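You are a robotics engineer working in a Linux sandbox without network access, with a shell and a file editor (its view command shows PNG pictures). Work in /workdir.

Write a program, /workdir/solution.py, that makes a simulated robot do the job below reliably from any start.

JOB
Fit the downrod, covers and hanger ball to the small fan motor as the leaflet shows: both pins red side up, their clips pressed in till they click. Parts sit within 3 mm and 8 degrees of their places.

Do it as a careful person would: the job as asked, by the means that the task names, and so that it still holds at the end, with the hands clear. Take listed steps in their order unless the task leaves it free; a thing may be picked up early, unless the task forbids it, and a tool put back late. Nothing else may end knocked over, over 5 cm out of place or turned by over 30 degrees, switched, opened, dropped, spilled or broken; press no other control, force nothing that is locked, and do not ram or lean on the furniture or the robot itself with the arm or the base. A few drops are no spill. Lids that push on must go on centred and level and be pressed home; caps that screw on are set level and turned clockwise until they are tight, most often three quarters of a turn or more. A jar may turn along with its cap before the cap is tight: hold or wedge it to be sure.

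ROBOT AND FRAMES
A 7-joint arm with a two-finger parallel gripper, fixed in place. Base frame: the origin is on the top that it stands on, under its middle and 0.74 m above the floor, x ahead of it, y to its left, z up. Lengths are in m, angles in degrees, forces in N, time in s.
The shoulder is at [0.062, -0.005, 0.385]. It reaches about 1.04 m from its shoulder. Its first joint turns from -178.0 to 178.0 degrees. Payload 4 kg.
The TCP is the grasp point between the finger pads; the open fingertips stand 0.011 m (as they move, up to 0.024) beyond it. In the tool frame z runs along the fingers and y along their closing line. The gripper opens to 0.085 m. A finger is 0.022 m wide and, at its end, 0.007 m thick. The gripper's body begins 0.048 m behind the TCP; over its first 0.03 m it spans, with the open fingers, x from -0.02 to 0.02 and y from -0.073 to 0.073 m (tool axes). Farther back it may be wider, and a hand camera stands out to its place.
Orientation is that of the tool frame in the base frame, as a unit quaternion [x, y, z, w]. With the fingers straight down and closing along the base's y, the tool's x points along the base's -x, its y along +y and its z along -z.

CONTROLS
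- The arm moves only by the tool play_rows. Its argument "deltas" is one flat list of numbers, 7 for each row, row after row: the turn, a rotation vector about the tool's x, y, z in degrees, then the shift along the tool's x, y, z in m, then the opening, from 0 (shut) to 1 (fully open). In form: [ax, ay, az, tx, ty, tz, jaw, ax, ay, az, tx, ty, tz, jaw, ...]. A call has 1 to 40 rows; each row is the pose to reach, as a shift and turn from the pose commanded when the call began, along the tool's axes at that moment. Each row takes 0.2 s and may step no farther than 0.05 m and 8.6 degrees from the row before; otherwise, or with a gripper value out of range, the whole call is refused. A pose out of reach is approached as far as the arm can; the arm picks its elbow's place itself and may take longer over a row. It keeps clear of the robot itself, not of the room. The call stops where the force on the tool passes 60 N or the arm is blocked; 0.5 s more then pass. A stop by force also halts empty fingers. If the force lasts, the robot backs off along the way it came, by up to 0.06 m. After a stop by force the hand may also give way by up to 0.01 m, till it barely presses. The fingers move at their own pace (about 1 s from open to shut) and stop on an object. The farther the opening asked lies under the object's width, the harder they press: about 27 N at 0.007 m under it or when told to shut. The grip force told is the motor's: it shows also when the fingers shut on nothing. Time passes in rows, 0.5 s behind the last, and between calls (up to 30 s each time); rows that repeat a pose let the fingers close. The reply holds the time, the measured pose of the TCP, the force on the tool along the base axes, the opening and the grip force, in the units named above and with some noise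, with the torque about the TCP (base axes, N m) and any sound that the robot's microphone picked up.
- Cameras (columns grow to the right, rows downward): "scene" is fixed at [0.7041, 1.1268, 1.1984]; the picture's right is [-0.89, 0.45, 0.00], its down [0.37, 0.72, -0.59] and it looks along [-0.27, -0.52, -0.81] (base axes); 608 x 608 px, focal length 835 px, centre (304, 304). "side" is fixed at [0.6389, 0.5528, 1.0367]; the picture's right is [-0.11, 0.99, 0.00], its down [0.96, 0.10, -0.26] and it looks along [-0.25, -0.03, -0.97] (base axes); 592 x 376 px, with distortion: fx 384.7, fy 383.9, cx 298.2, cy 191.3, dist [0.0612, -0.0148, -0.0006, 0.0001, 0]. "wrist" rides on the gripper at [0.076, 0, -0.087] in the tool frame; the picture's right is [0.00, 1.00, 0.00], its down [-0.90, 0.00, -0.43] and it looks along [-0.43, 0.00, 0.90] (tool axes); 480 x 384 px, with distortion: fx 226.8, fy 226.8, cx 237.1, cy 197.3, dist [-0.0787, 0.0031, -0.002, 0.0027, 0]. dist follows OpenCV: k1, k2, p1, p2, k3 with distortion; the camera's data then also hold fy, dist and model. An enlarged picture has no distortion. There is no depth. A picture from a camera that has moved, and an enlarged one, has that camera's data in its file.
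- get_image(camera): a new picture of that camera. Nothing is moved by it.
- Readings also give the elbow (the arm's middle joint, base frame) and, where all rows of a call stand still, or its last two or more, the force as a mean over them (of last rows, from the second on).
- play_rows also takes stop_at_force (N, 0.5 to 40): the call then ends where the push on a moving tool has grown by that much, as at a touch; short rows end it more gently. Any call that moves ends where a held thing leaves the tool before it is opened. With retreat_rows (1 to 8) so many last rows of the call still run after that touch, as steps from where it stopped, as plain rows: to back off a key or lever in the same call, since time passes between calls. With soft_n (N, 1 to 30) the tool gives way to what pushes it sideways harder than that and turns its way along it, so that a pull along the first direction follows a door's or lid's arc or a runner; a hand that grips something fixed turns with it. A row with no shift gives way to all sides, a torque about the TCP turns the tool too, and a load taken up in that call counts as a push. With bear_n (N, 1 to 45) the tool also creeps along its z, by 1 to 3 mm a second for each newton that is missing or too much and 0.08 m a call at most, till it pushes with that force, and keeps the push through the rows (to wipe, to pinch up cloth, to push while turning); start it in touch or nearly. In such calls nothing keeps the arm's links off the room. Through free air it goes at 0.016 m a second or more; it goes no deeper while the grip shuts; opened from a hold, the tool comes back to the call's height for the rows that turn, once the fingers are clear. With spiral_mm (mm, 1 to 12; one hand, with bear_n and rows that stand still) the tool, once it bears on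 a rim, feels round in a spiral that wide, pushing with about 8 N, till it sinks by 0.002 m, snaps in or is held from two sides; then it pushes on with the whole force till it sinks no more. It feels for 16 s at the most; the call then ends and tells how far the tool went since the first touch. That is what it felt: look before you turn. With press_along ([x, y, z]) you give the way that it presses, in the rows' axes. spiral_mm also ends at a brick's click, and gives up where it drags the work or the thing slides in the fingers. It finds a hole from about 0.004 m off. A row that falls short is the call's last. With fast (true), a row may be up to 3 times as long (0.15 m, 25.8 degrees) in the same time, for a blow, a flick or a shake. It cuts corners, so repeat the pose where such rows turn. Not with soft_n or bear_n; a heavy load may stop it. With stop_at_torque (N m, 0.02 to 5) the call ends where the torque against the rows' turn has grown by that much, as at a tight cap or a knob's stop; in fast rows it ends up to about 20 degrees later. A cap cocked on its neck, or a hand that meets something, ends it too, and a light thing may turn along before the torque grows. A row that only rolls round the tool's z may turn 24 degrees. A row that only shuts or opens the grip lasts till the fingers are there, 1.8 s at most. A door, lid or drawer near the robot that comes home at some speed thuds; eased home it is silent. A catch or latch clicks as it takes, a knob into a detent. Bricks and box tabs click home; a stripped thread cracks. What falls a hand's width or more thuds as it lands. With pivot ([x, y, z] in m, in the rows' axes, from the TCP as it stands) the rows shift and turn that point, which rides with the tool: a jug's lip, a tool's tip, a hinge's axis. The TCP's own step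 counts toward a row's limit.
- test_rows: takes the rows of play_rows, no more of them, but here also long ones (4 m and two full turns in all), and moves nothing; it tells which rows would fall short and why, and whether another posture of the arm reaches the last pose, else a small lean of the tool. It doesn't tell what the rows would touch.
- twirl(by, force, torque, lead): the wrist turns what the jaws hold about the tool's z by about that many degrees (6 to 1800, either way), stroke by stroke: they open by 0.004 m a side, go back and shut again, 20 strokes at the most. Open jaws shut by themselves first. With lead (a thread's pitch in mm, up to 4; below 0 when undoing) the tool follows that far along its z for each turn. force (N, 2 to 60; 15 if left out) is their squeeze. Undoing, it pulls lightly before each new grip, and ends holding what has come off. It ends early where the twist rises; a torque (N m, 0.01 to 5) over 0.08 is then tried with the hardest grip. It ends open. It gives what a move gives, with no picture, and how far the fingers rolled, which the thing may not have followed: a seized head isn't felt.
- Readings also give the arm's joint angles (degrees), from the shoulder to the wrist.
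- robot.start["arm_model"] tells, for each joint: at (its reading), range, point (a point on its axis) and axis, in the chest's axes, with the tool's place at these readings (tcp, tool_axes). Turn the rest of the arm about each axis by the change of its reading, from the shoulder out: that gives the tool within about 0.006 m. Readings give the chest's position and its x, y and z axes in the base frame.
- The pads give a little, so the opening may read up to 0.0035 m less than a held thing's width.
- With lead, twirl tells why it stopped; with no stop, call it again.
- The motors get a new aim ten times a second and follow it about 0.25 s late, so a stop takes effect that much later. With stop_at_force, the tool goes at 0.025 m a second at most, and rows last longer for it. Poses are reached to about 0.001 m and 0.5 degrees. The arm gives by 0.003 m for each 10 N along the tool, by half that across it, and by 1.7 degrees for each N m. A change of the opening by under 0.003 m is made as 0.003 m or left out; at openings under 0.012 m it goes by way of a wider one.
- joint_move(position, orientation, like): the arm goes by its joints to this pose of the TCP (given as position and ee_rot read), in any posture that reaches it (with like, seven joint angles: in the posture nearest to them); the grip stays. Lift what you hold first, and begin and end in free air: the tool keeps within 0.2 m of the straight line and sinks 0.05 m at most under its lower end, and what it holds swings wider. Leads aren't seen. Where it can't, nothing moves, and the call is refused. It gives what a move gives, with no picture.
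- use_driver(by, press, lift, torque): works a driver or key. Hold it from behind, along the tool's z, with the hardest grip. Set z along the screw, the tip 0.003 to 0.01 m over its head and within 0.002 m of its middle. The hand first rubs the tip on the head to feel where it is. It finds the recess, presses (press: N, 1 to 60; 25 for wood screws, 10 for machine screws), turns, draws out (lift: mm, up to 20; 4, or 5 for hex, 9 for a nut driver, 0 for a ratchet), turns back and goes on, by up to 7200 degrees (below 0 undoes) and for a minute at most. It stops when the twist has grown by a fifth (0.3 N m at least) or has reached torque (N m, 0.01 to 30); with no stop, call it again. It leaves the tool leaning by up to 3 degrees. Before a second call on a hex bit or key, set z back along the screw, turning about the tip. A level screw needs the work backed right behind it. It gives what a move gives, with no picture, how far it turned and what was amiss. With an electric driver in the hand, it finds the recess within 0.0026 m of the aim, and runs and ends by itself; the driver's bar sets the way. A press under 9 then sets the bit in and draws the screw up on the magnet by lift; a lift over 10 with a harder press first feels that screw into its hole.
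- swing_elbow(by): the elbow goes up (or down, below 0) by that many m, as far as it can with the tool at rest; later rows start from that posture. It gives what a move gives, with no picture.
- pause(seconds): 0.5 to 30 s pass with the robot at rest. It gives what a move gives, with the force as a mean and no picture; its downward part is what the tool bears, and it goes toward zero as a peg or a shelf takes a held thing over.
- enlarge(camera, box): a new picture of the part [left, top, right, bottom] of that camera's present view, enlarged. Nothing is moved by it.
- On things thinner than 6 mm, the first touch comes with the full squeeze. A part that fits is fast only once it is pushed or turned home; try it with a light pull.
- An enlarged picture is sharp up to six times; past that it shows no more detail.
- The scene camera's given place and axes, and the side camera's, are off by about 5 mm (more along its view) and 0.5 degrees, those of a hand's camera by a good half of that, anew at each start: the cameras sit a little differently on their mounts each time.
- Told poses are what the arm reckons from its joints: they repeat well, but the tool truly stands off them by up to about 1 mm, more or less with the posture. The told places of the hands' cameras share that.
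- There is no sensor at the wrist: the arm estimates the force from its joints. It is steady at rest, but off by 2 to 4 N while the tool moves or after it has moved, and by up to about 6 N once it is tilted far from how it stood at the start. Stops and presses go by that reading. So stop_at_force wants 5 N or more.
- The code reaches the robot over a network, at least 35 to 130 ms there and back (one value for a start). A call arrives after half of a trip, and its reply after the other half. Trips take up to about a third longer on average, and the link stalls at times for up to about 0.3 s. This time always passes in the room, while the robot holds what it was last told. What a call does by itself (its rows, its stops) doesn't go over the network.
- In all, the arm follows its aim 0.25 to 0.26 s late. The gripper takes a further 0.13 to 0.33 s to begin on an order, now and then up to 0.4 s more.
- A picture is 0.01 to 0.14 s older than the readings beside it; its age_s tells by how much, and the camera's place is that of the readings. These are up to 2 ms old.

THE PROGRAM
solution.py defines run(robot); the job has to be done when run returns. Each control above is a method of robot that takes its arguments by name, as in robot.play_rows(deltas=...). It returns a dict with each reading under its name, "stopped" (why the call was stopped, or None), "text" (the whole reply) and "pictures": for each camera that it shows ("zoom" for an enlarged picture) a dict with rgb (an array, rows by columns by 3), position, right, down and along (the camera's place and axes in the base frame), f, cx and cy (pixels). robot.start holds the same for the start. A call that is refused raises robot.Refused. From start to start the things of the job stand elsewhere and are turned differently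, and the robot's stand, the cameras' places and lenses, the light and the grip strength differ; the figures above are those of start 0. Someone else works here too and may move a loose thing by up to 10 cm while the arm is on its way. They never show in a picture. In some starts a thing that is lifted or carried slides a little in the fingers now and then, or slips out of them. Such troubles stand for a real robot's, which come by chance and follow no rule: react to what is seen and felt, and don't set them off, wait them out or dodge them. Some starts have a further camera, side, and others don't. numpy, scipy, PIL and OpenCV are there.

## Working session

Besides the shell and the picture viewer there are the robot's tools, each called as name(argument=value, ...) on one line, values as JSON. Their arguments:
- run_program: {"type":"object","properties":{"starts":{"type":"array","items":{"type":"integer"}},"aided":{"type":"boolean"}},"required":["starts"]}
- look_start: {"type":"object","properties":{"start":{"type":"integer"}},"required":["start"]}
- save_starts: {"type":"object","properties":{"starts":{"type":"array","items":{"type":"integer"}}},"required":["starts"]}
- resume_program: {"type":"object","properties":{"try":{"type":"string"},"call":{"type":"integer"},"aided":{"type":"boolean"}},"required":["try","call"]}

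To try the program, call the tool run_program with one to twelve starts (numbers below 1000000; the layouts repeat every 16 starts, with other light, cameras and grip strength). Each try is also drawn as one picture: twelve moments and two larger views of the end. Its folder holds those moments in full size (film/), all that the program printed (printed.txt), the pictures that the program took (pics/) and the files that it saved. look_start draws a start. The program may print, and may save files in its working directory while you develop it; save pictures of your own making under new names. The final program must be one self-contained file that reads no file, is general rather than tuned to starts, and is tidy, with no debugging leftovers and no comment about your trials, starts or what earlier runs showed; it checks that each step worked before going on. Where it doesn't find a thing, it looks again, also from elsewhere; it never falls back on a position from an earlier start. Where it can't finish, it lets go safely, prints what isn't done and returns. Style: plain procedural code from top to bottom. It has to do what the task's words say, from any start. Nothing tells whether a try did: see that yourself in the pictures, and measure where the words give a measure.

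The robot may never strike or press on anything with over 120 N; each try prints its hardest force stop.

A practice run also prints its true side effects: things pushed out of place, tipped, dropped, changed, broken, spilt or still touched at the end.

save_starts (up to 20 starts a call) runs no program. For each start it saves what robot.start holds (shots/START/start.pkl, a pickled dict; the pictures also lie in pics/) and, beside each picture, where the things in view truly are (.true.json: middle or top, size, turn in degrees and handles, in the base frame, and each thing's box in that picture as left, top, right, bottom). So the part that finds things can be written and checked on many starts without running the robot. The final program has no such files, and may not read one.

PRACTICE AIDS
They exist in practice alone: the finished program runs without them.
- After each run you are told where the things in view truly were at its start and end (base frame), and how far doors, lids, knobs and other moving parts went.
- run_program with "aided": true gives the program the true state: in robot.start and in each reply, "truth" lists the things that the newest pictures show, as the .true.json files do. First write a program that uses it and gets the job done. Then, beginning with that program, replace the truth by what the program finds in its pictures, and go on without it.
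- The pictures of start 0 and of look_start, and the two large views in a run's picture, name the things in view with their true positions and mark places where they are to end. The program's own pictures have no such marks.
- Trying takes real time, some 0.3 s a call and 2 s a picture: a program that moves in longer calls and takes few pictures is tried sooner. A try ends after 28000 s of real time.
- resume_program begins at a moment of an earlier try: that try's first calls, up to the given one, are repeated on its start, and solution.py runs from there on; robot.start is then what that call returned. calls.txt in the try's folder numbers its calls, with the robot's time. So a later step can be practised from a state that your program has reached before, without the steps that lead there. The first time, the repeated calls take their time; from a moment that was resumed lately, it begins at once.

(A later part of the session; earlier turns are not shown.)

```bash
cd /workdir && cat src/e_plan.py
```

```text
# ---------------------------------------------------------------- choosing grips

# How a part may rest on a level top, as turns about its y: first as it is needed, then ever farther from that.
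TILTS = dict(rod=(0, 90), pin=(-6.6, 90), clip=(0, 90, -90), cover=(0, 96.5), ring=(0,), canopy=(0, 51, 180), ball=(0, 103, 180))


def kind(name):
    return name.split()[-1]


def grounded(part, T):
    """The part turned as T turns it, with its middle over the origin and its lowest point level with that."""
    middle = carry(T, SHAPES[part]["bound"][0])
    return shift(-middle[0], -middle[1], -carry(T, SHAPES[part]["skin"])[:, 2].min()) @ T


def rests(part):
    return [grounded(part, turn(Y, tilt)) for tilt in TILTS[part]]


def grip(rotation, point, across, depth, width, opening, cost=0.0, makeshift=False):
    """A way to hold a part: the point, in the part's frame, lies so far across the pads and so deep between them.

    A makeshift grip only serves to bring the part to a better place."""
    pinch = np.array([across, 0, fingertip(width) - depth])
    return dict(T=shift(point) @ rotation @ shift(-pinch), pinch=pinch, width=width, opening=opening, cost=cost,
                makeshift=makeshift, tight=False)


def present_grip(name):
    """The grip in which the held part is seen to be."""
    return dict(things[name]["way"], T=inverse(things[name]["T"]), slack=1.0)


def head_grip(roll, side, lean, depth, skew=0, outward=0.0):
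    """By two sides of a pin's head, the pads ending flush with it or so much farther out."""
    flush = 11 - (5 - depth * np.sin(np.radians(lean))) / np.cos(np.radians(lean))
    return grip(turn(X, roll) @ hand_turn(90 - 90 * side + skew, side * lean), (5.5 + outward, 0, 0), -side * flush * (lean >= 0),
                depth, (14 if roll % 180 else 12) + abs(skew) / 11, 24 + abs(skew) / 8,
                abs(lean) / 4 - 4 * depth + 5 * abs(skew) + 10 * outward, skew != 0)


def pin_grips():
    """By two sides of the head; by the head's ends, over the shank; or by the shank."""
    ways = []
    for roll, side in product((0, 90, 180, 270), (1, -1)):
        for lean, depth, skew in product((-45, -35, -25, -12, 0, 10, 18, 25, 35, 50), (3, 1.5, 0, -1.5), (0, -25, 25)):
            ways.append(head_grip(roll, side, lean, depth, skew))
        for lean, across in product((0, 15, 25, 35, 45, 55, 65), (-9, -6, -1, 1, 6, 9)):
            ways.append(grip(turn(X, roll + (90 - lean if roll % 180 else lean)) @ hand_turn(90 * side), (5.5, 0, 0), across,
                             -4.3 if lean == 45 else -3.7, 11, 22, 20 + abs(lean - 40) / 2 + abs(across), True))
        for lean, low in product((-35, -45, -55), (-2.5, -1.5)):
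            ways.append(grip(turn(X, roll) @ hand_turn(90 - 90 * side, side * lean), carry(turn(X, roll), (-21, 0, low)),
                             -11 * side, 0, 6, 20, 60 + low))
    for roll, side, lean, along, depth in product(range(0, 360, 15), (1, -1), (-40, -20, 0, 20, 40), (-14, -22, -32), (3, 1.2)):
        ways.append(grip(turn(X, roll) @ hand_turn(90 - 90 * side, side * lean), (along, 0, 0), 8 * side * np.sign(lean),
                         depth, 6, 16, 130 + abs(lean) / 2 - along - 5 * depth, True))
    return ways


def rolling_grips():
    """By the outer end of the head of a pin in its hole, which leaves room to roll the hand with it.

    Such a pin can't pop out, so the pads need not be square to the head."""
    ways = []
    for aslant, lean, roll, side in product((0, 15, -15, 30, -30), (18, 25, 10, 35), (0, 90, 180, 270), (1, -1)):
        way = head_grip(roll, side, lean, 2.5, outward=3.5)
        ways.append(dict(way, T=turn(X, aslant) @ way["T"], width=way["width"] + abs(aslant) / 12, opening=21 + abs(aslant) / 10,
                         cost=way["cost"] + 3 * abs(aslant)))
    return ways


def clip_grips():
    """By the faces of the loop, with a corner of the pads, from the side to which it bulges."""
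    ways = []
    for side, lean, y, z in product((1, -1), (0, 12, 25, 32, 40), (-6, -2, 1, 2.5, 3.5, 4.5, 5.5), (27, 29, 31, 32.5, 34)):
        way = grip(hand_turn(90 * side, side * lean), (0, y, z), -11 * side, 0, WIRE, 13)
        across, _, along = carry(inverse(way["T"]), SHAPES["clip"]["lines"][:, :3]).T
        ways.append(dict(way, cost=40 - np.sum((np.abs(across) < 11) & (along < fingertip(WIRE)))))
    return ways


def loop_pinches():
    """Ways to come down round the outer part of a clip's loop, for which there is room even beside the rod."""
    return [grip(hand_turn(90 * side, side * lean), (0, y, 33), -11 * side, 0, 7, 7.5, 10 * y + lean / 3)
            for y, lean, side in product((4.5, 5.5, 6.5), (12, 25, 32, 40), (1, -1))]


def fingertip_presses(slant):
    """Ways to set the shut fingertips on a clip's loop, whose top lies at this slant from the pin's axis."""
    top = CLIP_PIVOT + np.linalg.norm(CLIP_TOP - CLIP_PIVOT) * Z
    ways = [grip(hand_turn(90 + 90 * side, side * lean), top, -across * side, 0, 0, 0, 3 * lean + across + 6 * (side < 0))
            for lean, across, side in product((0, 4, 7, 10), (0, 4, 7), (1, -1))]
    return [dict(way, T=turned_about(way["T"], CLIP_PIVOT, turn(X, slant))) for way in ways]


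@cache
def grips(part):
    """The ways to hold a part, the best first. Tight ones, for want of room, open less and go nearer to things."""
    around, steep, across = range(0, 360, 15), (-55, -45, -35, 35, 45), (-115, -90, -65, 65, 90, 115)
    if part == "rod":
        ways = [grip(hand_turn(a, lean), (0, 0, 136), 0, 12, 21.3, 40, abs(lean) + abs(wrapped(a, 180)) / 3)
                for a in around for lean in (0, -12, -24)]
        ways += [grip(hand_turn(a, lean), (0, 0, 128), 0, 1.5, 21.3, 36, 90) for a in range(0, 360, 5) for lean in steep]
        ways += [grip(hand_turn(a, lean), (0, 0, 76), 0, 3, 21.3, 36, 150, True) for a in range(0, 360, 10) for lean in across]
    elif part == "ball":
        ways = [grip(hand_turn(a, lean), (0, 0, 41), 0, 11, 32, 50, abs(lean)) for a in around for lean in (0, -12, -24)]
        ways += [grip(hand_turn(a, lean), (0, 0, 39), 0, 6, 32, 50, 40 + abs(lean)) for a in around for lean in steep]
        ways += [grip(hand_turn(a, lean), (0, 0, 17), 0, 4, 45.5, 64, 200, True) for a in around for lean in (-135, -145, 135, 145)]
        ways += [grip(hand_turn(a, lean), (0, 0, 33), 0, 5, 32, 50, 150, True) for a in around for lean in across]
    elif part == "cover":
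        ways = [grip(hand_turn(a, lean), (0, 0, 74.5), -4, 8, 36, 56, abs(lean + 42)) for a in around for lean in (-42, -50)]
        ways += [grip(hand_turn(a, lean), (0, 0, 75), 0, 5, 36, 56, 150, True) for a in around for lean in across]
    elif part == "ring":
        ways = [grip(hand_turn(a, lean), (0, 0, 2), -10.5, 0.5, 58, 76, abs(lean + 44)) for a in around for lean in (-44, -52)]
    elif part == "canopy":
        ways = [grip(turn(Z, a) @ turn(Y, 16) @ hand_turn(side, lean), carry(turn(Z, a), (56.5, 0, 45)), 0, 7, 3.8, 20, abs(lean))
                for a in around for side in (90, 270) for lean in (0, -15)]
    elif part == "clip":
        ways = clip_grips()
    else:
        ways = pin_grips()
    ways += [dict(way, opening=way["width"] + 6, cost=way["cost"] + 250, tight=True) for way in ways if part != "clip"]
    return sorted(ways, key=lambda way: way["cost"])


def floor_distance(part, T):
    """How far a part at T is off the board and the table; below zero, how deep it is in them."""
    points = carry(inverse(kit()) @ T, SHAPES[part]["skin"])
    return float(min(SHAPES["board"]["distance"](points).min(), points[:, 2].min()))


def hand_room(T, width, without):
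    return clearance(carry(T, hand_shape(width)["skin"]), without)


def points_down(T):
    return T[2, 2] < -0.45


def above(T, height, way):
    """The tool's pose from which it comes down on T in the plane of its pads; under an overhang, at last along its fingers."""
    along = min(height, 45) if way.get("ducks") else 0
    return shift((height - along) * unit(Z - T[2, 1] * T[:3, 1])) @ T @ shift(0, 0, -along)


def awkwardness(T):
    """How strained the arm's easiest posture is; much more near a pose to which no way was found before."""
    strains = [abs(q[2]) + 0.15 * abs(q[4]) + 0.15 * abs(q[6]) + 2 * max(0, 25 - q[3]) + np.abs(beyond_range(q, 15)).sum()
               for q in postures(T, rig["joints"])]
    return min(strains, default=np.inf) + 300 * sum(sum(apart(T, pose)) < 20 for pose in rig["barred"])


def cost_of_taking(name, way, pose, margin=0.0):
    """How awkward it is for the open hand to come down on the part at this pose; infinite if it can't."""
    T = pose @ way["T"]
    if not (points_down(T) and in_reach(T, 6 + 3 * margin) and in_reach(above(T, 45, way), 6 + 3 * margin)):
        return np.inf
    gap, margin = floor_distance(kind(name), pose), margin - 0.6 * way["tight"]
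    T = shift(0, 0, -gap * (abs(gap) < 2.5)) @ T   # a part that seems all but to touch the floor does
    clear = (min(hand_room(T, w, [name]) for w in (way["width"], way["opening"])) > 1.0 + margin
             and hand_room(T, way["opening"], [name, "board", "table"]) > 2.5 + margin
             and all(hand_room(above(T, h, way), way["opening"], [name]) > 4 + 3 * min(margin, 0) for h in range(15, 200, 18)))
    return way["cost"] + max(awkwardness(T), awkwardness(above(T, 45, way))) if clear else np.inf


def cheapest(options, cost, tries):
    """The first few options whose cost is finite, as pairs of cost and option, the cheapest first."""
    rated = ((c, option) for option in options if np.isfinite(c := cost(option)))
    return sorted(islice(rated, tries), key=lambda pair: pair[0])


def cost_of_fitting(name, way, goal, known):
    """How awkward it is to bring the part through the goal's poses with this grip; infinite if it can't be done."""
    tools, slack = [pose @ way["T"] for pose in goal["poses"]], way.get("slack", 0.0)
    key = tuple(np.round(tools[0].ravel(), 2))
    if key not in known:
        clear = not way["makeshift"] and all(points_down(T) and in_reach(T, 6 - 3 * slack) for T in tools)
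        clear = clear and all(hand_room(T, way["width"], [name]) > 0.6 - slack for T in tools)
        clear = clear and hand_room(tools[0], way["width"] + 3.5, [name]) > -0.7 - slack
        known[key] = max(awkwardness(T) for T in tools) if clear else np.inf
    return goal["cost"] + known[key]


def is_vacant(name, T):
    """Whether nothing else is known to be where this part would be."""
    column = carry(T, SHAPES[kind(name)]["bound"][0]) + np.outer(range(-8, 9, 4), Z)
    return clearance(column, [name, "board", "table", "holders"]) > 2


def holder_poses(name):
    """The poses that the part would have in the kit's holders for it, as far as these are empty."""
    poses = dict(rod=[shift(*ROD_HOLDER, BOARD_TOP) @ turn(Z, 25)], clip=[shift(x, y - 2.4, 13.7) for x, y in CLIP_BLOCKS])
    return [kit() @ T for T in poses.get(kind(name), []) if is_vacant(name, kit() @ T)]


def safety(point):
    """How far a point is from where a small part would be out of reach: past the table's edge or under the motor's rim."""
    x, y, _ = carry(inverse(kit()), point)
    return min(y - TABLE_EDGE, np.hypot(x, y) - 80, 110)


def free_spots(name):
    """Open places on the board, in easy reach, the roomiest first."""
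    spots = []
    for x, y in product(range(-320, 321, 20), range(-140, 81, 20)):
        spot = carry(kit(), [x, y, BOARD_TOP])
        room = clearance(spot[None] + [0, 0, 12], [name, "board", "table"])
        far = np.linalg.norm((spot - rig["arm"]["points"][0])[:2]) / rig["arm"]["span"]
        if room > things[name]["shape"]["bound"][1] + 8:
            way_there = np.linalg.norm(spot - pose_of(name)[:3, 3])
            spots.append((min(room, safety(spot) - 20) - 300 * max(0, abs(far - 0.72) - 0.1) - 0.05 * way_there, spot))
    apart_spots = []
    for _, spot in sorted(spots, key=lambda pair: -pair[0]):
        if all(np.linalg.norm(spot - other) > 55 for other in apart_spots):
            apart_spots.append(spot)
    return apart_spots


def places(name, rest):
    """For each spot, the poses in which the part may be laid down so. An upright rod or clip goes into its holder."""
    if kind(name) == "clip" and rest[2, 2] > 0.999:
        return [[T, turned_about(T, carry(T, [0, 2.4, 0]), turn(Z, 180))] for T in holder_poses(name)]
    spots = [T[:3, 3] for T in holder_poses(name) if rest[2, 2] > 0.999] + free_spots(name)[:8]
    return [[shift(spot) @ turn(Z, yaw) @ rest for yaw in range(0, 360, 20)] for spot in spots]


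def clears_floor(part, rest, way):
    T = rest @ way["T"]
    return points_down(T) and (part == "clip" or carry(T, hand_shape(way["opening"])["skin"])[:, 2].min() > 0.4)


def plan_taking(name, goals, relay=True, more_ways=()):
    """A grip and the goal that it leads to; or, failing that, a grip and a place to lay the part down first.

    A held part keeps its grip. Returns None if there is no plan."""
    part, pose, known = kind(name), pose_of(name), {}
    ways = sorted([*grips(part), *more_ways], key=lambda way: way["cost"])

    def best_goal(way):
        return min(((cost_of_fitting(name, way, goal, known), goal) for goal in goals), key=lambda pair: pair[0])

    def taking(at, rest, tries):
        """The grips that can take the part at a pose and then fit it or, given a rest, lay it down so."""
        in_hand = at is pose and things[name]["held"]

        def cost(way):
            if not points_down(at @ way["T"]) or rest is not None and not clears_floor(part, rest, way):
                return np.inf
            onward = best_goal(way)[0] if rest is None else 0.0
            return onward if in_hand or np.isinf(onward) else onward + cost_of_taking(name, way, at)
        return cheapest([present_grip(name)] if in_hand else ways, cost, tries)

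    for _, way in taking(pose, None, 24):
        return way, best_goal(way)[1], None
    if not relay or not any(np.isfinite(best_goal(way)[0]) for way in ways):
        return None
    upright, *fallen = rests(part)[:1 if part in ("rod", "clip") else 2]
    steps = [(upright, None), (grounded(part, pose), upright)]
    for rest, next_rest in steps + [step for T in fallen for step in ((T, upright), (grounded(part, pose), T))]:
        firsts = taking(pose, rest, 40)
        for poses in places(name, rest) if firsts else []:
            plans = []
            for place in poses:
                for cost, (first, way) in cheapest(firsts, lambda f: cost_of_taking(name, f[1], place, -0.8), 1):
                    plans += [(first + cost + onward, way, place) for onward, _ in taking(place, next_rest, 1)]
            if plans:
                _, way, place = min(plans, key=lambda plan: plan[0])
                return way, None, place
    return None
```

```bash
cd /workdir && cat src/a_head.py src/c_vision.py
```

```text
"""Fits the downrod, pins, clips, covers and hanger ball to the fan motor.

Lengths are in mm, angles in degrees, poses are 4 x 4 matrices in the base frame.
The kit frame has its origin on the table under the motor's axis, x along the
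coupling's cross hole towards the downrod's holder and y towards the leaflet.
Parts are measured by fitting their outlines to the edges in enlarged pictures.
"""
from contextlib import suppress
from functools import cache
from itertools import islice, product

import cv2
import numpy as np
from scipy.linalg import block_diag
from scipy.spatial.transform import Rotation

X, Y, Z = np.eye(3)
FULL_OPENING = 85.0
BOARD_TOP = 9.0
TABLE_EDGE = -222.0
ROD_HOLDER = (175, 65)
CLIP_BLOCKS = ((-145, -112), (-205, -112))
ROD_LENGTH = 152.0
LOWER_HOLE = 107.0     # height of the coupling's cross hole
BALL_HOLE = 32.0       # height of the ball's cross hole over its foot
SLEEVE = 16.0          # outer radius of the coupling and of the ball's neck
PIN_LENGTH = 43.2      # from the head to the tip
PIN_HOLE = 36.55       # from the head to the hole for the clip
WIRE = 1.4
CLIP_PIVOT = np.array([0, 0, 9.8])     # the point of a clip's straight leg that ends on the pin's axis
CLIP_TOP = np.array([0, 3.6, 41.2])    # the top of its loop
OVER_LOOSE_PARTS = 105.0

rig = {}      # the robot, its last reading, the pose last commanded, the cameras' corrections
things = {}   # what has been found, by name


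class Trouble(Exception):
    """A step did not work."""


class Impasse(Trouble):
    """Trying the step again would not help."""


# ---------------------------------------------------------------- poses

def unit(v):
    return v / np.maximum(np.linalg.norm(v, axis=-1, keepdims=True), 1e-9)


def shift(x, y=None, z=None):
    T = np.eye(4)
    T[:3, 3] = x if y is None else (x, y, z)
    return T


def turn(axis, degrees=1.0):
    T = np.eye(4)
    T[:3, :3] = cv2.Rodrigues(np.radians(degrees) * np.asarray(axis, float))[0]
    return T


def inverse(T):
    return np.linalg.inv(T)


def carry(T, points):
    return np.asarray(points, float) @ T[:3, :3].T + T[:3, 3]


def turn_vector(T):
    return Rotation.from_matrix(T[:3, :3]).as_rotvec(degrees=True)


def turned_about(T, point, rotation):
    return shift(point) @ rotation @ shift(-np.asarray(point)) @ T


def angle_between(a, b):
    return float(np.degrees(np.arccos(np.clip(unit(a) @ unit(b), -1, 1))))


def aligning(a, b):
    """The least turn that brings direction a onto b."""
    return turn(unit(np.cross(a, b)), angle_between(a, b))


def heading(v):
    return float(np.degrees(np.arctan2(v[1], v[0])))


def wrapped(degrees, period=360.0):
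    return (degrees + period / 2) % period - period / 2


def apart(A, B):
    """Distance and angle between two poses."""
    D = inverse(A) @ B
    return float(np.linalg.norm(D[:3, 3])), float(np.linalg.norm(turn_vector(D)))


def hand_turn(azimuth, lean=0.0):
    """Fingers down with the camera towards the azimuth; the hand leans that way too, or away if lean < 0."""
    return turn(Z, azimuth) @ turn(Y, lean) @ turn(X, 180)


# ---------------------------------------------------------------- fitting outlines to pictures

def doubt(body, spread, axes=np.eye(4)):
    """Takes the body's pose as known but for this spread along and about the axes, which are given in its own frame."""
    R, p = axes[:3, :3], axes[:3, 3]
    motions = np.block([[R, np.radians(np.cross(p, R.T)).T], [np.zeros((3, 3)), R]]) * spread
    body.update(prior=body["T"].copy(), trust=inverse(motions @ motions.T))
    if body["shape"] and body["shape"].get("plain"):
        body["trust"][5, 5] += 100   # nothing shows how it is turned about its axis
    return body


def estimate(T, spread, shape=None, held=False):
    """A pose that fitting may improve. That of a held thing is given in the tool frame."""
    return doubt(dict(T=T.copy(), shape=shape, held=held), spread)


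def rely_on(body, slack):
    """Takes the last fit as what is known of the pose from now on, with some slack."""
    body.update(prior=body["T"].copy(), trust=inverse(body["scatter"] + np.diag(np.square(slack))))


def camera_pose(picture):
    T = shift(1000 * np.asarray(picture["position"]))
    axes = np.column_stack([picture["right"], picture["down"], picture["along"]])
    T[:3, :3] = Rotation.from_matrix(axes).as_matrix()
    return T


def make_view(picture, camera):
    """An undistorted picture with all that is needed to project into it."""
    f, cx, cy = picture["f"], picture["cx"] - 0.5, picture["cy"] - 0.5
    rgb = np.ascontiguousarray(picture["rgb"], np.uint8)
    if picture.get("dist") is not None:
        lens = np.array([[f, 0, cx], [0, picture.get("fy", f), cy], [0, 0, 1]])
        rgb = cv2.undistort(rgb, lens, np.asarray(picture["dist"], float), None,
                            np.array([[f, 0, cx], [0, f, cy], [0, 0, 1]]))
    soft = cv2.GaussianBlur(np.sqrt(rgb.astype(np.float32) + 8), (0, 0), 0.8)
    gx, gy = (cv2.Scharr(soft, -1, i, 1 - i) / 32 for i in (1, 0))
    told, drift = camera_pose(picture), rig["drift"].copy()
    drift[:3, 3] *= 1.5 / max(np.linalg.norm(drift[:3, 3]), 1.5)   # the arm's reckoning is never farther off
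    return dict(camera=camera, rgb=rgb, gx=gx, gy=gy, f=f, centre=np.array([cx, cy]), told=told,
                grain=max(0.03, 2.5 * float(np.percentile(np.linalg.norm(gx, axis=2), 40))),
                lens=rig["lens"][camera], drift=estimate(drift, [0.7] * 3 + [0.1] * 3), links=links(rig["joints"], 14),
                tool=told @ inverse(rig["mount"]) if camera == "wrist" else rig["tool"].copy(), width=rig["width"])


def true_tool(view):
    """Where the tool stood; the drift is what the arm's own reckoning is off by."""
    return view["tool"] @ view["drift"]["T"]


def eye_pose(view):
    return (true_tool(view) @ rig["mount"] if view["camera"] == "wrist" else view["told"]) @ view["lens"]["T"]


def project(view, points):
    local = carry(inverse(eye_pose(view)), points)
    return view["f"] * local[..., :2] / np.maximum(local[..., 2:], 1.0) + view["centre"]


def on_plane(view, pixels, height):
    """Where the rays through these pixels meet a level plane."""
    eye = eye_pose(view)
    flat = (np.asarray(pixels, float) - view["centre"]) / view["f"]
    rays = flat @ eye[:3, :2].T + eye[:3, 2]
    return eye[:3, 3] + rays * (height - eye[2, 3]) / np.minimum(rays[..., 2:], -1e-3)


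def in_picture(view, pixels, border=2):
    rows, columns = view["rgb"].shape[:2]
    return np.all((pixels >= border) & (pixels <= np.array([columns, rows]) - 1 - border), axis=-1)


def sample(image, pixels):
    """Bilinear samples at a two-dimensional array of pixels."""
    return cv2.remap(image, pixels.astype(np.float32), None, cv2.INTER_LINEAR)


def placed(body, view):
    return true_tool(view) @ body["T"] if body["held"] else body["T"]


def hidden(points, eye, shape, T):
    """Which points a shape standing at T hides from the eye."""
    back = inverse(T)
    points = carry(back, points)
    sight = carry(back, eye) - points
    rays = unit(sight)
    middle, radius = shape["bound"]
    nearest = np.sum((middle - points) * rays, axis=1)
    half = np.sqrt(np.maximum(radius ** 2 + nearest ** 2 - np.sum((middle - points) ** 2, axis=1), 0))
    first, last = np.maximum(nearest - half, 0.5), np.minimum(nearest + half, np.linalg.norm(sight, axis=1) - 25)
    meets = np.flatnonzero((half > 0) & (last > first))
    steps = first[meets, None] + (last - first)[meets, None] * np.linspace(0, 1, 70) ** 1.3
    covered = np.zeros(len(points), bool)
    covered[meets] = shape["solid"](points[meets, None] + steps[..., None] * rays[meets, None]).any(axis=1)
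    return covered


def in_sight(view, points, bodies):
    """The indices of the points that lie in the picture and that neither the robot nor these bodies hide."""
    eye = eye_pose(view)[:3, 3]
    seen = np.flatnonzero(in_picture(view, project(view, points)))
    if view["camera"] == "scene":
        off_ray = np.cross(unit(points[seen] - eye)[:, None], view["links"] - eye)
        nearer = np.linalg.norm(view["links"] - eye, axis=1) < np.linalg.norm(points[seen] - eye, axis=1)[:, None]
        seen = seen[~np.any(nearer & (np.linalg.norm(off_ray, axis=2) < 50), axis=1)]
        seen = seen[~hidden(points[seen], eye, STAND, np.eye(4))]
    hand = hand_shape(view["width"] if view["width"] > 3 else -2)   # nothing is made out through a mere slit
    for shape, pose in [(b["shape"], placed(b, view)) for b in bodies] + [(hand, true_tool(view))]:
        seen = seen[~hidden(points[seen], eye, shape, pose)]
    return seen


def outline(view, body, others=()):
    """Points and tangents, in the body's frame, of the edges that the view should show."""
    T = placed(body, view)
    points, tangents = edges_from(body["shape"], carry(inverse(T), eye_pose(view)[:3, 3]))
    seen = in_sight(view, carry(T, points), [body] + [other for other in others if other is not body])
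    return points[seen], tangents[seen]


def pixels_and_normals(view, body, points, tangents):
    T = placed(body, view)
    pixels = project(view, carry(T, points))
    along = unit(project(view, carry(T, points + 0.1 * tangents)) - pixels)
    return pixels, along[:, ::-1] * [1, -1]


def pixels_per_mm(view, body):
    return view["f"] / np.linalg.norm(carry(placed(body, view), body["shape"]["bound"][0]) - eye_pose(view)[:3, 3])


def sides(view, body):
    """How many pixels beside the outline its edges lie: a wire has two."""
    half = WIRE / 2 * pixels_per_mm(view, body)
    return (-half, half) if "wire" in body["shape"] else (0.0,)


def edge_strength(view, pixels, normals, offsets):
    """Contrast across the outline, at these offsets along each normal, in units of the picture's grain."""
    total = 0
    for aside in (-1.2, 0, 1.2):
        spots = (pixels + aside * normals[:, ::-1] * [-1, 1])[:, None] + offsets[:, None] * normals[:, None]
        total = total + sample(view["gx"], spots) * normals[:, :1, None] + sample(view["gy"], spots) * normals[:, 1:, None]
    return np.linalg.norm(total, axis=2) / (3 * view["grain"])


def nearest_edges(view, body, pixels, normals, reach):
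    """For each outline point the offset of the likeliest edge within reach, and how clear it is (0 to 1)."""
    offsets, halves = np.arange(-np.ceil(reach) - 1, np.ceil(reach) + 2), sides(view, body)
    strength = np.prod([edge_strength(view, pixels, normals, offsets + h) for h in halves], axis=0) ** (1 / len(halves))
    before, here, after = strength[:, :-2], strength[:, 1:-1], strength[:, 2:]
    clear = np.where((here >= before) & (here > after), here ** 2 / (here ** 2 + 2.5), 0)
    best = np.argmax(clear * here ** 0.3 * np.exp(-(offsets[1:-1] / reach) ** 2), axis=1)
    a, b, c, clear = (v[np.arange(len(best)), best] for v in (before, here, after, clear))
    return offsets[1:-1][best] + np.clip((c - a) / np.maximum(4 * b - 2 * a - 2 * c, 1e-6), -0.5, 0.5), clear


def support(view, body, others=(), reach=1.6):
    """The share of the body's outline in sight that lies on edges of the picture, and the share that is in sight."""
    points, tangents = outline(view, body, others)
    if len(points) < 12:
        return 0.0, 0.0
    offsets, clear = nearest_edges(view, body, *pixels_and_normals(view, body, points, tangents), reach)
    return float(np.mean(clear * (np.abs(offsets) <= reach))), min(1.0, len(points) / len(body["shape"]["lines"]))


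def edge_maps(view):
    """For twelve directions, how clearly an edge crosses each near every pixel."""
    if "maps" not in view:
        xx, xy, yy = (np.sum(view[a] * view[b], axis=2) for a, b in (("gx", "gx"), ("gx", "gy"), ("gy", "gy")))
        energy = xx + yy
        sharp = energy / (energy + 0.6 * cv2.dilate(energy, np.ones((3, 3))) + 5 * view["grain"] ** 2) / (energy + 1e-9)
        view["maps"] = []
        for a in np.arange(12) * np.pi / 12:
            c, s = float(np.cos(a)), float(np.sin(a))
            along = c * c * xx + 2 * c * s * xy + s * s * yy
            response = 1.6 * sharp * along * (along / (energy + 1e-9)) ** 4
            view["maps"].append(cv2.GaussianBlur(cv2.dilate(response, np.ones((2, 2))), (0, 0), 1.0))
    return view["maps"]


def colour_maps(view):
    """How well every pixel matches each of the parts' colours."""
    if "colours" not in view:
        r, g, b = np.moveaxis(cv2.GaussianBlur(view["rgb"].astype(np.float32) + 4, (0, 0), 0.8), -1, 0)

        def between(value, none, full):
            return np.clip((value - none) / (full - none), 0, 1)

        grey = between(g / b, 1.48, 1.34) * between(r / g, 0.8, 0.9) * between(r / g, 1.25, 1.15)
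        black = between(g, 150, 105) * between(g - r, 12, 6) * between(r - b, 40, 25)
        view["colours"] = dict(grey=grey, other=1 - grey, white=grey * between(g, 60, 110), black=black,
                               red=between(r / g, 1.25, 1.7) * between((g - b) / np.maximum(r - b, 1), 0.46, 0.34),
                               brass=between(g / b, 1.6, 2.1) * between(r / g, 0.95, 1.05))
    return view["colours"]


def patches(part, T, eye):
    """The colours and points by which a part standing at T is known from the eye."""
    sight = unit(carry(inverse(T), eye))
    return [(colour, carry(T, points)) for colour, points, facing in PAINT[part] if facing is None or sight @ facing > 0.3]


def slide(maps, pixels, reach):
    """The mean of each map at its pixel, for every shift of the pixels by up to reach."""
    side = 2 * reach + 1
    total = np.zeros((side, side), np.float32)
    for image, (u, v) in zip(maps, (np.floor(pixels + 1).astype(int) - reach).tolist()):
        window = image[max(v, 0):max(v + side, 0), max(u, 0):max(u + side, 0)]
        if window.size:
            total[max(-v, 0):max(-v, 0) + window.shape[0], max(-u, 0):max(-u, 0) + window.shape[1]] += window
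    return total / max(len(pixels), 1)


def shift_scores(view, body, pixels, normals, reach):
    """How well an outline lies on the edges when shifted by each step up to reach pixels."""
    maps = [edge_maps(view)[k] for k in np.round(np.arctan2(normals[:, 1], normals[:, 0]) / np.pi * 12).astype(int) % 12]
    return np.mean([slide(maps, pixels + half * normals, reach) for half in sides(view, body)], axis=0)


def best_shift(view, body, pixels, normals, reach):
    reach = int(np.ceil(reach))
    score = shift_scores(view, body, pixels, normals, reach)
    steps = np.arange(-reach, reach + 1) / reach
    row, column = np.unravel_index(np.argmax(score * (1 - 0.1 * (steps ** 2 + steps[:, None] ** 2))), score.shape)
    return np.array([column - reach, row - reach], float)


def solve(matches, unknowns, tolerance):
    """Moves the unknown poses so that the matched outline points fall on their edges."""
    where = {id(u): slice(6 * i, 6 * i + 6) for i, u in enumerate(unknowns)}
    for _ in range(3):
        errors = [inverse(u["prior"]) @ u["T"] for u in unknowns]
        H = block_diag(*[u["trust"] for u in unknowns])
        g = H @ np.concatenate([np.r_[E[:3, 3], turn_vector(E)] for E in errors])
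        for view, body, points, normals, targets, clear in matches:
            T = inverse(eye_pose(view)) @ placed(body, view)
            local = carry(T, points)
            flat = local[:, :2] / local[:, 2:]
            miss = np.sum((view["f"] * flat + view["centre"] - targets) * normals, axis=1)
            pull = view["f"] / local[:, 2:] * np.c_[normals, -np.sum(flat * normals, axis=1)]
            J = np.zeros((len(points), len(g)))
            to_tool = inverse(true_tool(view)) @ eye_pose(view)
            drifts = int(body["held"]) - int(view["camera"] == "wrist")
            for u, way, at in ((body, pull @ T[:3, :3], points), (view["lens"], -pull, local),
                               (view["drift"], drifts * pull @ to_tool[:3, :3].T, carry(to_tool, local))):
                if id(u) in where:
                    J[:, where[id(u)]] = np.c_[way, np.radians(np.cross(at, way))]
            noise = 0.3 ** 2 + (0.1 * pixels_per_mm(view, body)) ** 2
            weight = clear / (1 + (miss / tolerance) ** 2) ** 2 * 16 / (len(points) + 40) / noise
            H += J.T @ (J * weight[:, None])
            g += J.T @ (miss * weight)
        scatter = inverse(H)
        step = -scatter @ g
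        for u in unknowns:
            part = where[id(u)]
            u.update(T=u["T"] @ shift(step[part][:3]) @ turn(step[part][3:]), scatter=scatter[part, part])


def fit(pairs, unknowns, search=0.0, others=(), reaches=(9, 6, 4, 2.5, 2)):
    """Fits the unknowns to pairs of a view and a body, after a coarse search over so many mm.

    Returns each pair's support and share in sight."""
    for step, reach in enumerate(([None] if search else []) + list(reaches)):
        if step % 2 == 0 or search and step == 1:
            outlines = [(view, body, *outline(view, body, others)) for view, body in pairs]
        matches = []
        for view, body, points, tangents in outlines:
            if len(points) >= 12:
                pixels, normals = pixels_and_normals(view, body, points, tangents)
                if reach is None:
                    jump, clear = best_shift(view, body, pixels, normals, search * pixels_per_mm(view, body)), 0.5
                else:
                    offsets, clear = nearest_edges(view, body, pixels, normals, reach)
                    jump = offsets[:, None] * normals
                matches.append((view, body, points, normals, pixels + jump, clear))
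        solve(matches, unknowns, 0.7 * (reach or 1e3))
    return np.array([support(view, body, others) for view, body in pairs])
```

```bash
cd /workdir && cat src/d_arm.py
```

```text
# ---------------------------------------------------------------- the arm's postures and clearance

def chain(joints):
    """The tool's pose, and each joint's point and axis, at these joint angles."""
    arm, T = rig["arm"], np.eye(4)
    points, axes = [], []
    for point, axis, change in zip(arm["points"], arm["axes"], joints - arm["at"]):
        points.append(carry(T, point))
        axes.append(T[:3, :3] @ axis)
        step = turn(axis, change)
        step[:3, 3] = point - step[:3, :3] @ point
        T = T @ step
    return T @ arm["tool"], np.array(points), np.array(axes)


def beyond_range(joints, margin):
    low, high = rig["arm"]["range"].T
    return joints - np.clip(joints, low + margin, high - margin)


def settle(goal, joints, limits=1.0):
    """Joint angles near the given ones that reach the goal, elbow up and off the joints' ends; None if there are none."""
    for _ in range(40):
        T, points, axes = chain(joints)
        miss = np.r_[T[:3, 3] - goal[:3, 3], 5 * turn_vector(T @ inverse(goal))]
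        over = beyond_range(joints, np.array([25, 3, 25, 6, 25, 10, 25]))
        J = np.vstack([np.radians(np.cross(axes, T[:3, 3] - points)).T, 5 * axes.T,
                       0.02 * np.eye(7)[2], 0.1 * limits * np.diag(over != 0), 0.03 * np.eye(7)])
        step = np.linalg.lstsq(J, -np.r_[miss, 0.02 * joints[2], 0.1 * limits * over, np.zeros(7)], rcond=None)[0]
        joints = joints + step * min(1.0, 20 / (np.abs(step).max() + 1e-9))
        if np.abs(step).max() < 0.3:
            break
    return joints if np.linalg.norm(miss) < 4 and not (limits and beyond_range(joints, 2.5).any()) else None


def stretch(T):
    """How far the wrist is from the shoulder with the tool at T."""
    return float(np.linalg.norm(carry(T, rig["arm"]["wrist"]) - rig["arm"]["points"][1]))


def in_reach(T, spare=6.0):
    return 0.37 * rig["arm"]["span"] < stretch(T) < rig["arm"]["span"] - spare


def postures(goal, near):
    """The postures that reach the goal, the easiest first."""
    if not in_reach(goal, 2.0):
        return []
    outward = heading(carry(goal, rig["arm"]["wrist"]) - rig["arm"]["points"][0])
    plain = settle(goal, np.array([outward, 40, 0, 80, 5, 50, wrapped(heading(goal[:3, 0]) - outward)]), limits=0)
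    if plain is None:
        return []
    found = []
    for seed in (wrapped(plain), wrapped(plain * [1, 1, 1, 1, 1, -1, 1] + [0, 0, 0, 0, 180, 0, 180])):
        others = [seed - 360 * np.sign(seed[k]) * np.eye(7)[k] for k in (4, 6) if abs(seed[k]) > 150]
        found += [q for q in (settle(goal, s) for s in [seed] + others) if q is not None and arm_clearance(q) > 0]
    return sorted(found, key=lambda q: 2 * abs(q[2]) + 0.4 * abs(q[4]) + 0.6 * np.abs(q - near).max())


def kit():
    return things["board"]["T"]


def room_clearance(points):
    """How far points of the kit frame are from the leaflet, the wiring boxes beside the board and the wall."""
    x, y, z = points.T
    leaflet = np.max([np.abs(x) - 265, z - 270, 0.87 * (140 - y) + 0.5 * z], axis=0)
    return np.min([leaflet, np.max([405 - x, 40 - y, z - 45], axis=0), 470 - y], axis=0)


def clearance(points, without=()):
    """The least distance from these points to what stands on the table."""
    if "motor" not in things:
        return float(points[:, 2].min() - 240)
    least = min(room_clearance(carry(inverse(kit()), points)).min(), STAND["distance"](points).min())
    if "table" not in without:
        least = min(least, points[:, 2].min())
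    for name, thing in things.items():
        if name not in without and not thing["held"] and not thing.get("lost"):
            middle, radius = thing["shape"]["bound"]
            near = points[np.linalg.norm(points - carry(thing["T"], middle), axis=1) < radius + max(least, 0)]
            if len(near):
                least = min(least, thing["shape"]["distance"](carry(inverse(thing["T"]), near)).min())
    return float(least)


def links(joints, count):
    """Points along the middle of the upper arm, the forearm and the wrist."""
    T, points, _ = chain(joints)
    corners = [points[1], points[3], points[5], carry(T, [0, 0, -180])]
    return np.vstack([np.linspace(a, b, count) for a, b in zip(corners, corners[1:])])


def arm_clearance(joints):
    return clearance(links(joints, 6)) - 50


def hand_points(width):
    """Points all over the hand and what it holds, in the tool frame."""
    load = [carry(t["T"], t["shape"]["skin"]) for t in things.values() if t["held"]]
    return np.vstack([hand_shape(width)["skin"]] + load)


# ---------------------------------------------------------------- moving

def take_reading(reply):
    T = shift(1000 * np.asarray(reply["position"]))
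    T[:3, :3] = Rotation.from_quat(reply["ee_rot"]).as_matrix()
    rig.update(tool=T, width=1000 * reply["width"], joints=np.array(reply["joint angles"], float),
               force=np.array(reply["force"], float), still=False)
    rig["heard"] = rig.get("heard", "") + str(reply.get("heard") or "")
    return reply


def set_up(robot):
    start, model = robot.start, robot.start["arm_model"]
    things.clear()
    rig.clear()
    take_reading(start)
    chest = shift(1000 * np.asarray(start["chest position"]))
    chest[:3, :3] = np.transpose(start["chest axes"])
    tool = shift(1000 * np.asarray(model["tcp"]))
    tool[:3, :3] = Rotation.from_matrix(np.transpose(model["tool_axes"])).as_matrix()
    tool = chest @ tool
    points = carry(chest, 1000 * np.asarray(model["point"]))
    rig["arm"] = dict(points=points, axes=unit(np.asarray(model["axis"]) @ chest[:3, :3].T), tool=tool,
                      at=np.array(model["at"]), range=np.array(model["range"], float), wrist=carry(inverse(tool), points[5]),
                      span=np.linalg.norm(points[3] - points[1]) + np.linalg.norm(points[5] - points[3]))
    rig["arm"]["range"][1, 0] = -6.0   # farther back the upper arm comes near the pole
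    rig.update(robot=robot, aim=tool.copy(), opening=FULL_OPENING, drift=np.eye(4), still=True, barred=[],
               cameras=start["pictures"], mount=inverse(tool) @ camera_pose(start["pictures"]["wrist"]),
               lens=dict(wrist=estimate(np.eye(4), [3, 3, 4, 0.3, 0.3, 0.3]),
                         scene=estimate(np.eye(4), [5, 5, 10, 0.5, 0.5, 0.5])))


def held():
    return next((name for name, thing in things.items() if thing["held"]), None)


def check_grip(reply):
    """Notices when the held part is no longer between the fingers."""
    name = held()
    if name and ("left the tool" in str(reply["stopped"]) or rig["width"] < max(0.5, things[name]["gripped"] - 4)):
        things[name].update(T=rig["tool"] @ things[name]["T"], held=False, lost=True)
        raise Trouble(f"the {name} slipped out of the fingers")


def steps_through(poses, pace):
    """Steps of pace mm that lead from the first pose straight through the others."""
    steps = []
    for last, goal in zip(poses, poses[1:]):
        D = inverse(last) @ goal
        count = int(max(np.linalg.norm(D[:3, 3]) / pace, np.linalg.norm(turn_vector(D)) / min(7.0, 2 * pace))) + 1
        steps += [last @ shift(D[:3, 3] * k / count) @ turn(turn_vector(D), k / count) for k in range(1, count + 1)]
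    return steps


def rows_of(poses):
    offsets = [inverse(rig["aim"]) @ T for T in poses]
    return [float(v) for D in offsets for v in (*turn_vector(D), *D[:3, 3] / 1000, rig["opening"] / FULL_OPENING)]


def glide(*goals, pace=25.0, dwell=0, **how):
    """Moves in straight lines through the goals. Returns why the move stopped early, or None."""
    steps = steps_through([rig["aim"], *goals], pace) + [goals[-1]] * dwell
    for first in range(0, len(steps), 40):
        poses = steps[first:first + 40]
        reply = take_reading(rig["robot"].play_rows(deltas=rows_of(poses), **how))
        distance, angle = apart(rig["tool"], poses[-1])
        stopped = reply["stopped"] or ("it fell short" if distance > 20 or angle > 6 else None)
        rig["aim"] = (rig["tool"] if stopped or "bear_n" in how else poses[-1]).copy()
        check_grip(reply)
        if stopped:
            return stopped
    return None


def set_jaws(opening):
    """Orders an opening for the empty hand and waits for the fingers."""
    before, rig["opening"] = rig["width"], opening
    if abs(before - opening) > 1:
        glide(rig["aim"])
    for _ in range(3):
        if opening > before + 2 and abs(rig["width"] - opening) > 1.5:
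            glide(rig["aim"], dwell=2)


def raised(T, height):
    """T lifted by so much, and drawn in or pushed out as far as the arm's reach asks."""
    T = shift(0, 0, height) @ T
    outward = unit((carry(T, rig["arm"]["wrist"]) - rig["arm"]["points"][1]) * [1, 1, 0])
    for _ in range(20 if height else 0):
        if not in_reach(T):
            T = shift(outward * (5 if stretch(T) < 0.6 * rig["arm"]["span"] else -5)) @ T
    return T


def joint_path(first, last, step):
    return np.linspace(first, last, int(np.abs(last - first).max() / step) + 4)


def swing_is_clear(first, last, points, wide=False):
    """Whether turning all joints evenly from one posture to the other keeps clear and near the straight line.

    A wide berth is kept all the way; a narrow one may shrink towards the ends."""
    path = joint_path(first, last, 3)
    poses = [chain(q)[0] for q in path]
    track = np.array([T[:3, 3] for T in poses])
    line = np.linspace(track[0], track[-1], 20)
    if np.linalg.norm(track[:, None] - line, axis=2).min(axis=1).max() > 170:
        return False
    if track[:, 2].min() < min(track[0, 2], track[-1, 2]) - 40:
        return False
    if np.ptp(track[:, :2], axis=0).max() > 80 and min(carry(T, points)[:, 2].min() for T in poses) < OVER_LOOSE_PARTS:
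        return False
    arm_room, length = min(0.0, arm_clearance(first) - 1), sum(sum(apart(A, B)) for A, B in zip(poses, poses[1:]))
    for T, q in zip(poses, path):
        from_ends = min(sum(apart(T, end)) for end in (poses[0], poses[-1]))
        berth = min(48, 8 + length / 4) if wide else min(18, 8 + from_ends / 5)
        if clearance(carry(T, points)) < berth or arm_clearance(q) < arm_room:
            return False
    return True


def climb(T, joints, level, points):
    """Poses from T up to this level, the hand getting more upright if it has to, and the last posture; None if barred."""
    height = level - T[2, 3]
    if height <= 0:
        return [T], joints
    room, erect = min(3.0, clearance(carry(T, points)) - 0.5), turn_vector(aligning(T[:3, 2], -Z))
    for share in (0, 0.4, 0.8):
        poses = [T, raised(T, min(40.0, 0.4 * height)), raised(turned_about(T, T[:3, 3], turn(erect, share)), height)]
        end = settle_near(poses[-1], joints)
        if end is not None and not beyond_range(end, 2).any() and all(
                clearance(carry(step, points)) > room for step in steps_through(poses, 15)):
            return poses, end
    return None


def routes(goal):
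    """Ways to the goal: the poses to rise through, the postures to swing through and the poses to come down through."""
    points, ends, climbs = hand_points(rig["width"]), postures(goal, rig["joints"]), {}
    choices = product(range(len(ends)), (1, 2, 3), (True, False))
    for rank, hops, wide in sorted(choices, key=lambda choice: np.dot(choice, [1.5, 1, -1.2])):
        for level in (0, *range(130, 431, 30)):
            for T, joints in (rig["aim"], rig["joints"]), (goal, ends[rank]):
                if (level, *joints) not in climbs:
                    climbs[level, *joints] = climb(T, joints, level, points)
            up, down = climbs[level, *rig["joints"]], climbs[level, *ends[rank]]
            stops = np.linspace(up[1], down[1], hops + 1) if up and down else []
            if len(stops) and all(swing_is_clear(p, q, points, wide) for p, q in zip(stops, stops[1:])):
                yield up[0][1:], [(chain(q)[0], q) for q in stops[1:-1]] + [(down[0][-1], down[1])], down[0][-2::-1]
                break


def settle_near(goal, joints):
    """The posture in which a short straight move from these joint angles ends."""
    for _ in range(14):
        T, points, axes = chain(joints)
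        miss, over = np.r_[T[:3, 3] - goal[:3, 3], 5 * turn_vector(T @ inverse(goal))], beyond_range(joints, 4)
        J = np.vstack([np.radians(np.cross(axes, T[:3, 3] - points)).T, 5 * axes.T, np.diag(over != 0), 0.3 * np.eye(7)])
        step = np.linalg.lstsq(J, -np.r_[miss, over, np.zeros(7)], rcond=None)[0]
        joints = joints + step * min(1.0, 12 / (np.abs(step).max() + 1e-9))
    return joints if np.linalg.norm(miss) < 5 else None


def swing(T, joints):
    """Turns the joints to this pose and posture; if that is refused, goes by rows or in halves. Returns whether the arm could."""
    robot = rig["robot"]
    try:
        reply = take_reading(robot.joint_move(position=(T[:3, 3] / 1000).tolist(), like=joints.tolist(),
                                              orientation=Rotation.from_matrix(T[:3, :3]).as_quat().tolist()))
        rig["aim"] = T.copy() if apart(rig["tool"], T)[0] < 5 else rig["tool"].copy()
        check_grip(reply)
        stopped = reply["stopped"]
    except robot.Refused:
        poses = [chain(q)[0] for q in joint_path(rig["joints"], joints, 12)[1:-1]] + [T]
        if "fall short" in robot.test_rows(deltas=rows_of(poses))["text"]:
            half, before = (joints - rig["joints"]) / 2, rig["joints"]
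            if np.abs(half).max() < 30 or not swing(chain(before + half)[0], before + half):
                return False
            return np.abs(before + half - rig["joints"]).max() < 25 and swing(T, joints)
        stopped = glide(*poses)
    rig["drift"] = np.eye(4)
    if stopped:
        raise Trouble("the arm was stopped on its way")
    return True


def stand_tall():
    """Lifts the hand high and turns it upright. Returns whether that changed anything."""
    points = hand_points(rig["width"])
    up = climb(rig["aim"], rig["joints"], 350, points)
    if up is None:
        return False
    top = up[0][-1]
    upright = raised(turned_about(top, top[:3, 3], aligning(top[:3, 2], -Z)), 20)
    if sum(apart(upright, rig["aim"])) < 30 or any(clearance(carry(T, points)) < 15 for T in steps_through([top, upright], 15)):
        return False
    glide(*up[0][1:], upright)
    return True


def travel(goal):
    """Goes to the goal over everything that stands on the table; where there is no way, from higher up."""
    for _ in range(8):
        start = rig["aim"]
        for up, hops, down in routes(goal):
            if up:
                glide(*up)
            if swing_is_clear(rig["joints"], hops[0][1], hand_points(rig["width"])) and all(swing(*hop) for hop in hops):
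                if down:
                    glide(*down)
                if apart(goal, rig["tool"])[0] < 6:
                    return
            if rig["aim"] is not start:
                break
        else:
            if not stand_tall():
                break
    rig["barred"].append(goal)
    raise Trouble("the arm found no clear way")


# ---------------------------------------------------------------- taking pictures

def come_to_rest():
    if not rig["still"]:
        check_grip(take_reading(rig["robot"].pause(seconds=0.6)))
        rig["still"] = True


def snapshot(camera):
    come_to_rest()
    return make_view(rig["robot"].get_image(camera=camera)["pictures"][camera], camera)


def enlargement(camera, box):
    come_to_rest()
    return rig["robot"].enlarge(camera=camera, box=[int(v) for v in np.round(box)])["pictures"]["zoom"]


def close_up(camera, point, size):
    """An enlarged view that takes in about size mm around a point."""
    come_to_rest()
    whole = rig["cameras"][camera]
    told = rig["tool"] @ rig["mount"] if camera == "wrist" else camera_pose(whole)
    local = carry(inverse(told @ rig["lens"][camera]["T"]), point)
    flat = np.clip(local[:2] / max(local[2], 1.0), -1.3, 1.3)
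    bend = whole["dist"][0] if whole.get("dist") is not None else 0.0
    frame = np.array(whole["rgb"].shape[1::-1], float)
    half = frame / 2 * np.clip(size * whole["f"] / max(local[2], 1.0) / frame[1], 1 / 6, 0.9)
    middle = np.clip(whole["f"] * flat * (1 + bend * flat @ flat) + [whole["cx"], whole["cy"]], half, frame - half)
    view = make_view(enlargement(camera, np.r_[middle - half, middle + half]), camera)
    if camera == "wrist":
        rig["tool"] = view["tool"].copy()
    return view


def mosaic():
    """One sharp view of all that the wrist camera sees beyond the fingers, put together from four enlargements."""
    frame = np.tile(rig["cameras"]["wrist"]["rgb"].shape[1::-1], 2)
    pictures = [enlargement("wrist", frame * [u, v, u + 0.37, v + 0.37]) for u in (0.15, 0.48) for v in (0, 0.33)]
    f = pictures[0]["f"]
    starts = np.array([(-p["cx"] * f / p["f"], -p["cy"] * f / p["f"]) for p in pictures])
    ends = starts + [frame[:2] * f / p["f"] for p in pictures]
    corner = np.sort(starts, axis=0)[1]
    size = tuple((np.sort(ends, axis=0)[-2] - corner).astype(int).tolist())
    total, weights = 0.0, 0.0
    for picture, start in zip(pictures, starts):
        k, rgb = f / picture["f"], np.ascontiguousarray(picture["rgb"])
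        into = np.c_[k * np.eye(2), start - corner + (k - 1) / 2]
        ramps = [np.minimum(np.arange(n), np.arange(n)[::-1]).clip(0, 25) ** 2 + 1.0 for n in rgb.shape[:2]]
        weight = cv2.warpAffine(np.outer(*ramps).astype(np.float32), into, size)[..., None] + 1e-6
        total = total + weight * cv2.warpAffine(rgb, into, size, borderMode=cv2.BORDER_REPLICATE)
        weights = weights + weight
    return make_view(dict(pictures[0], rgb=total / weights + 0.5, cx=-corner[0], cy=-corner[1]), "wrist")


def looking_at(point, azimuth, lean, distance):
    """The tool's pose that puts the point in the middle of the wrist picture."""
    return shift(point) @ hand_turn(azimuth, lean) @ shift(-carry(rig["mount"], [0, 0, distance]))


def can_stand(T, room, width=None, without=()):
    points = carry(T, hand_points(rig["width"] if width is None else width))
    return in_reach(T) and clearance(points, without) > room and bool(postures(T, rig["joints"]))


def look_from(point, azimuth, lean, distance):
    """Brings the wrist camera to look at the point, as nearly from the given side as the arm and the room allow."""
    options = [(abs(a) / 3 + abs(b) + c / 3, a, b, c) for a in range(-180, 180, 15)
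               for b in range(-50, 41, 10) for c in (0, 30, 70, 120, 180) if abs(lean + b) <= 56]
    poses = (looking_at(point, azimuth + a, lean + b, distance + c) for _, a, b, c in sorted(options))
    for T in islice((T for T in poses if can_stand(T, 22)), 0, 60, 20):
        with suppress(Trouble):
            return travel(T)
    raise Trouble("the camera can't be brought there")
```

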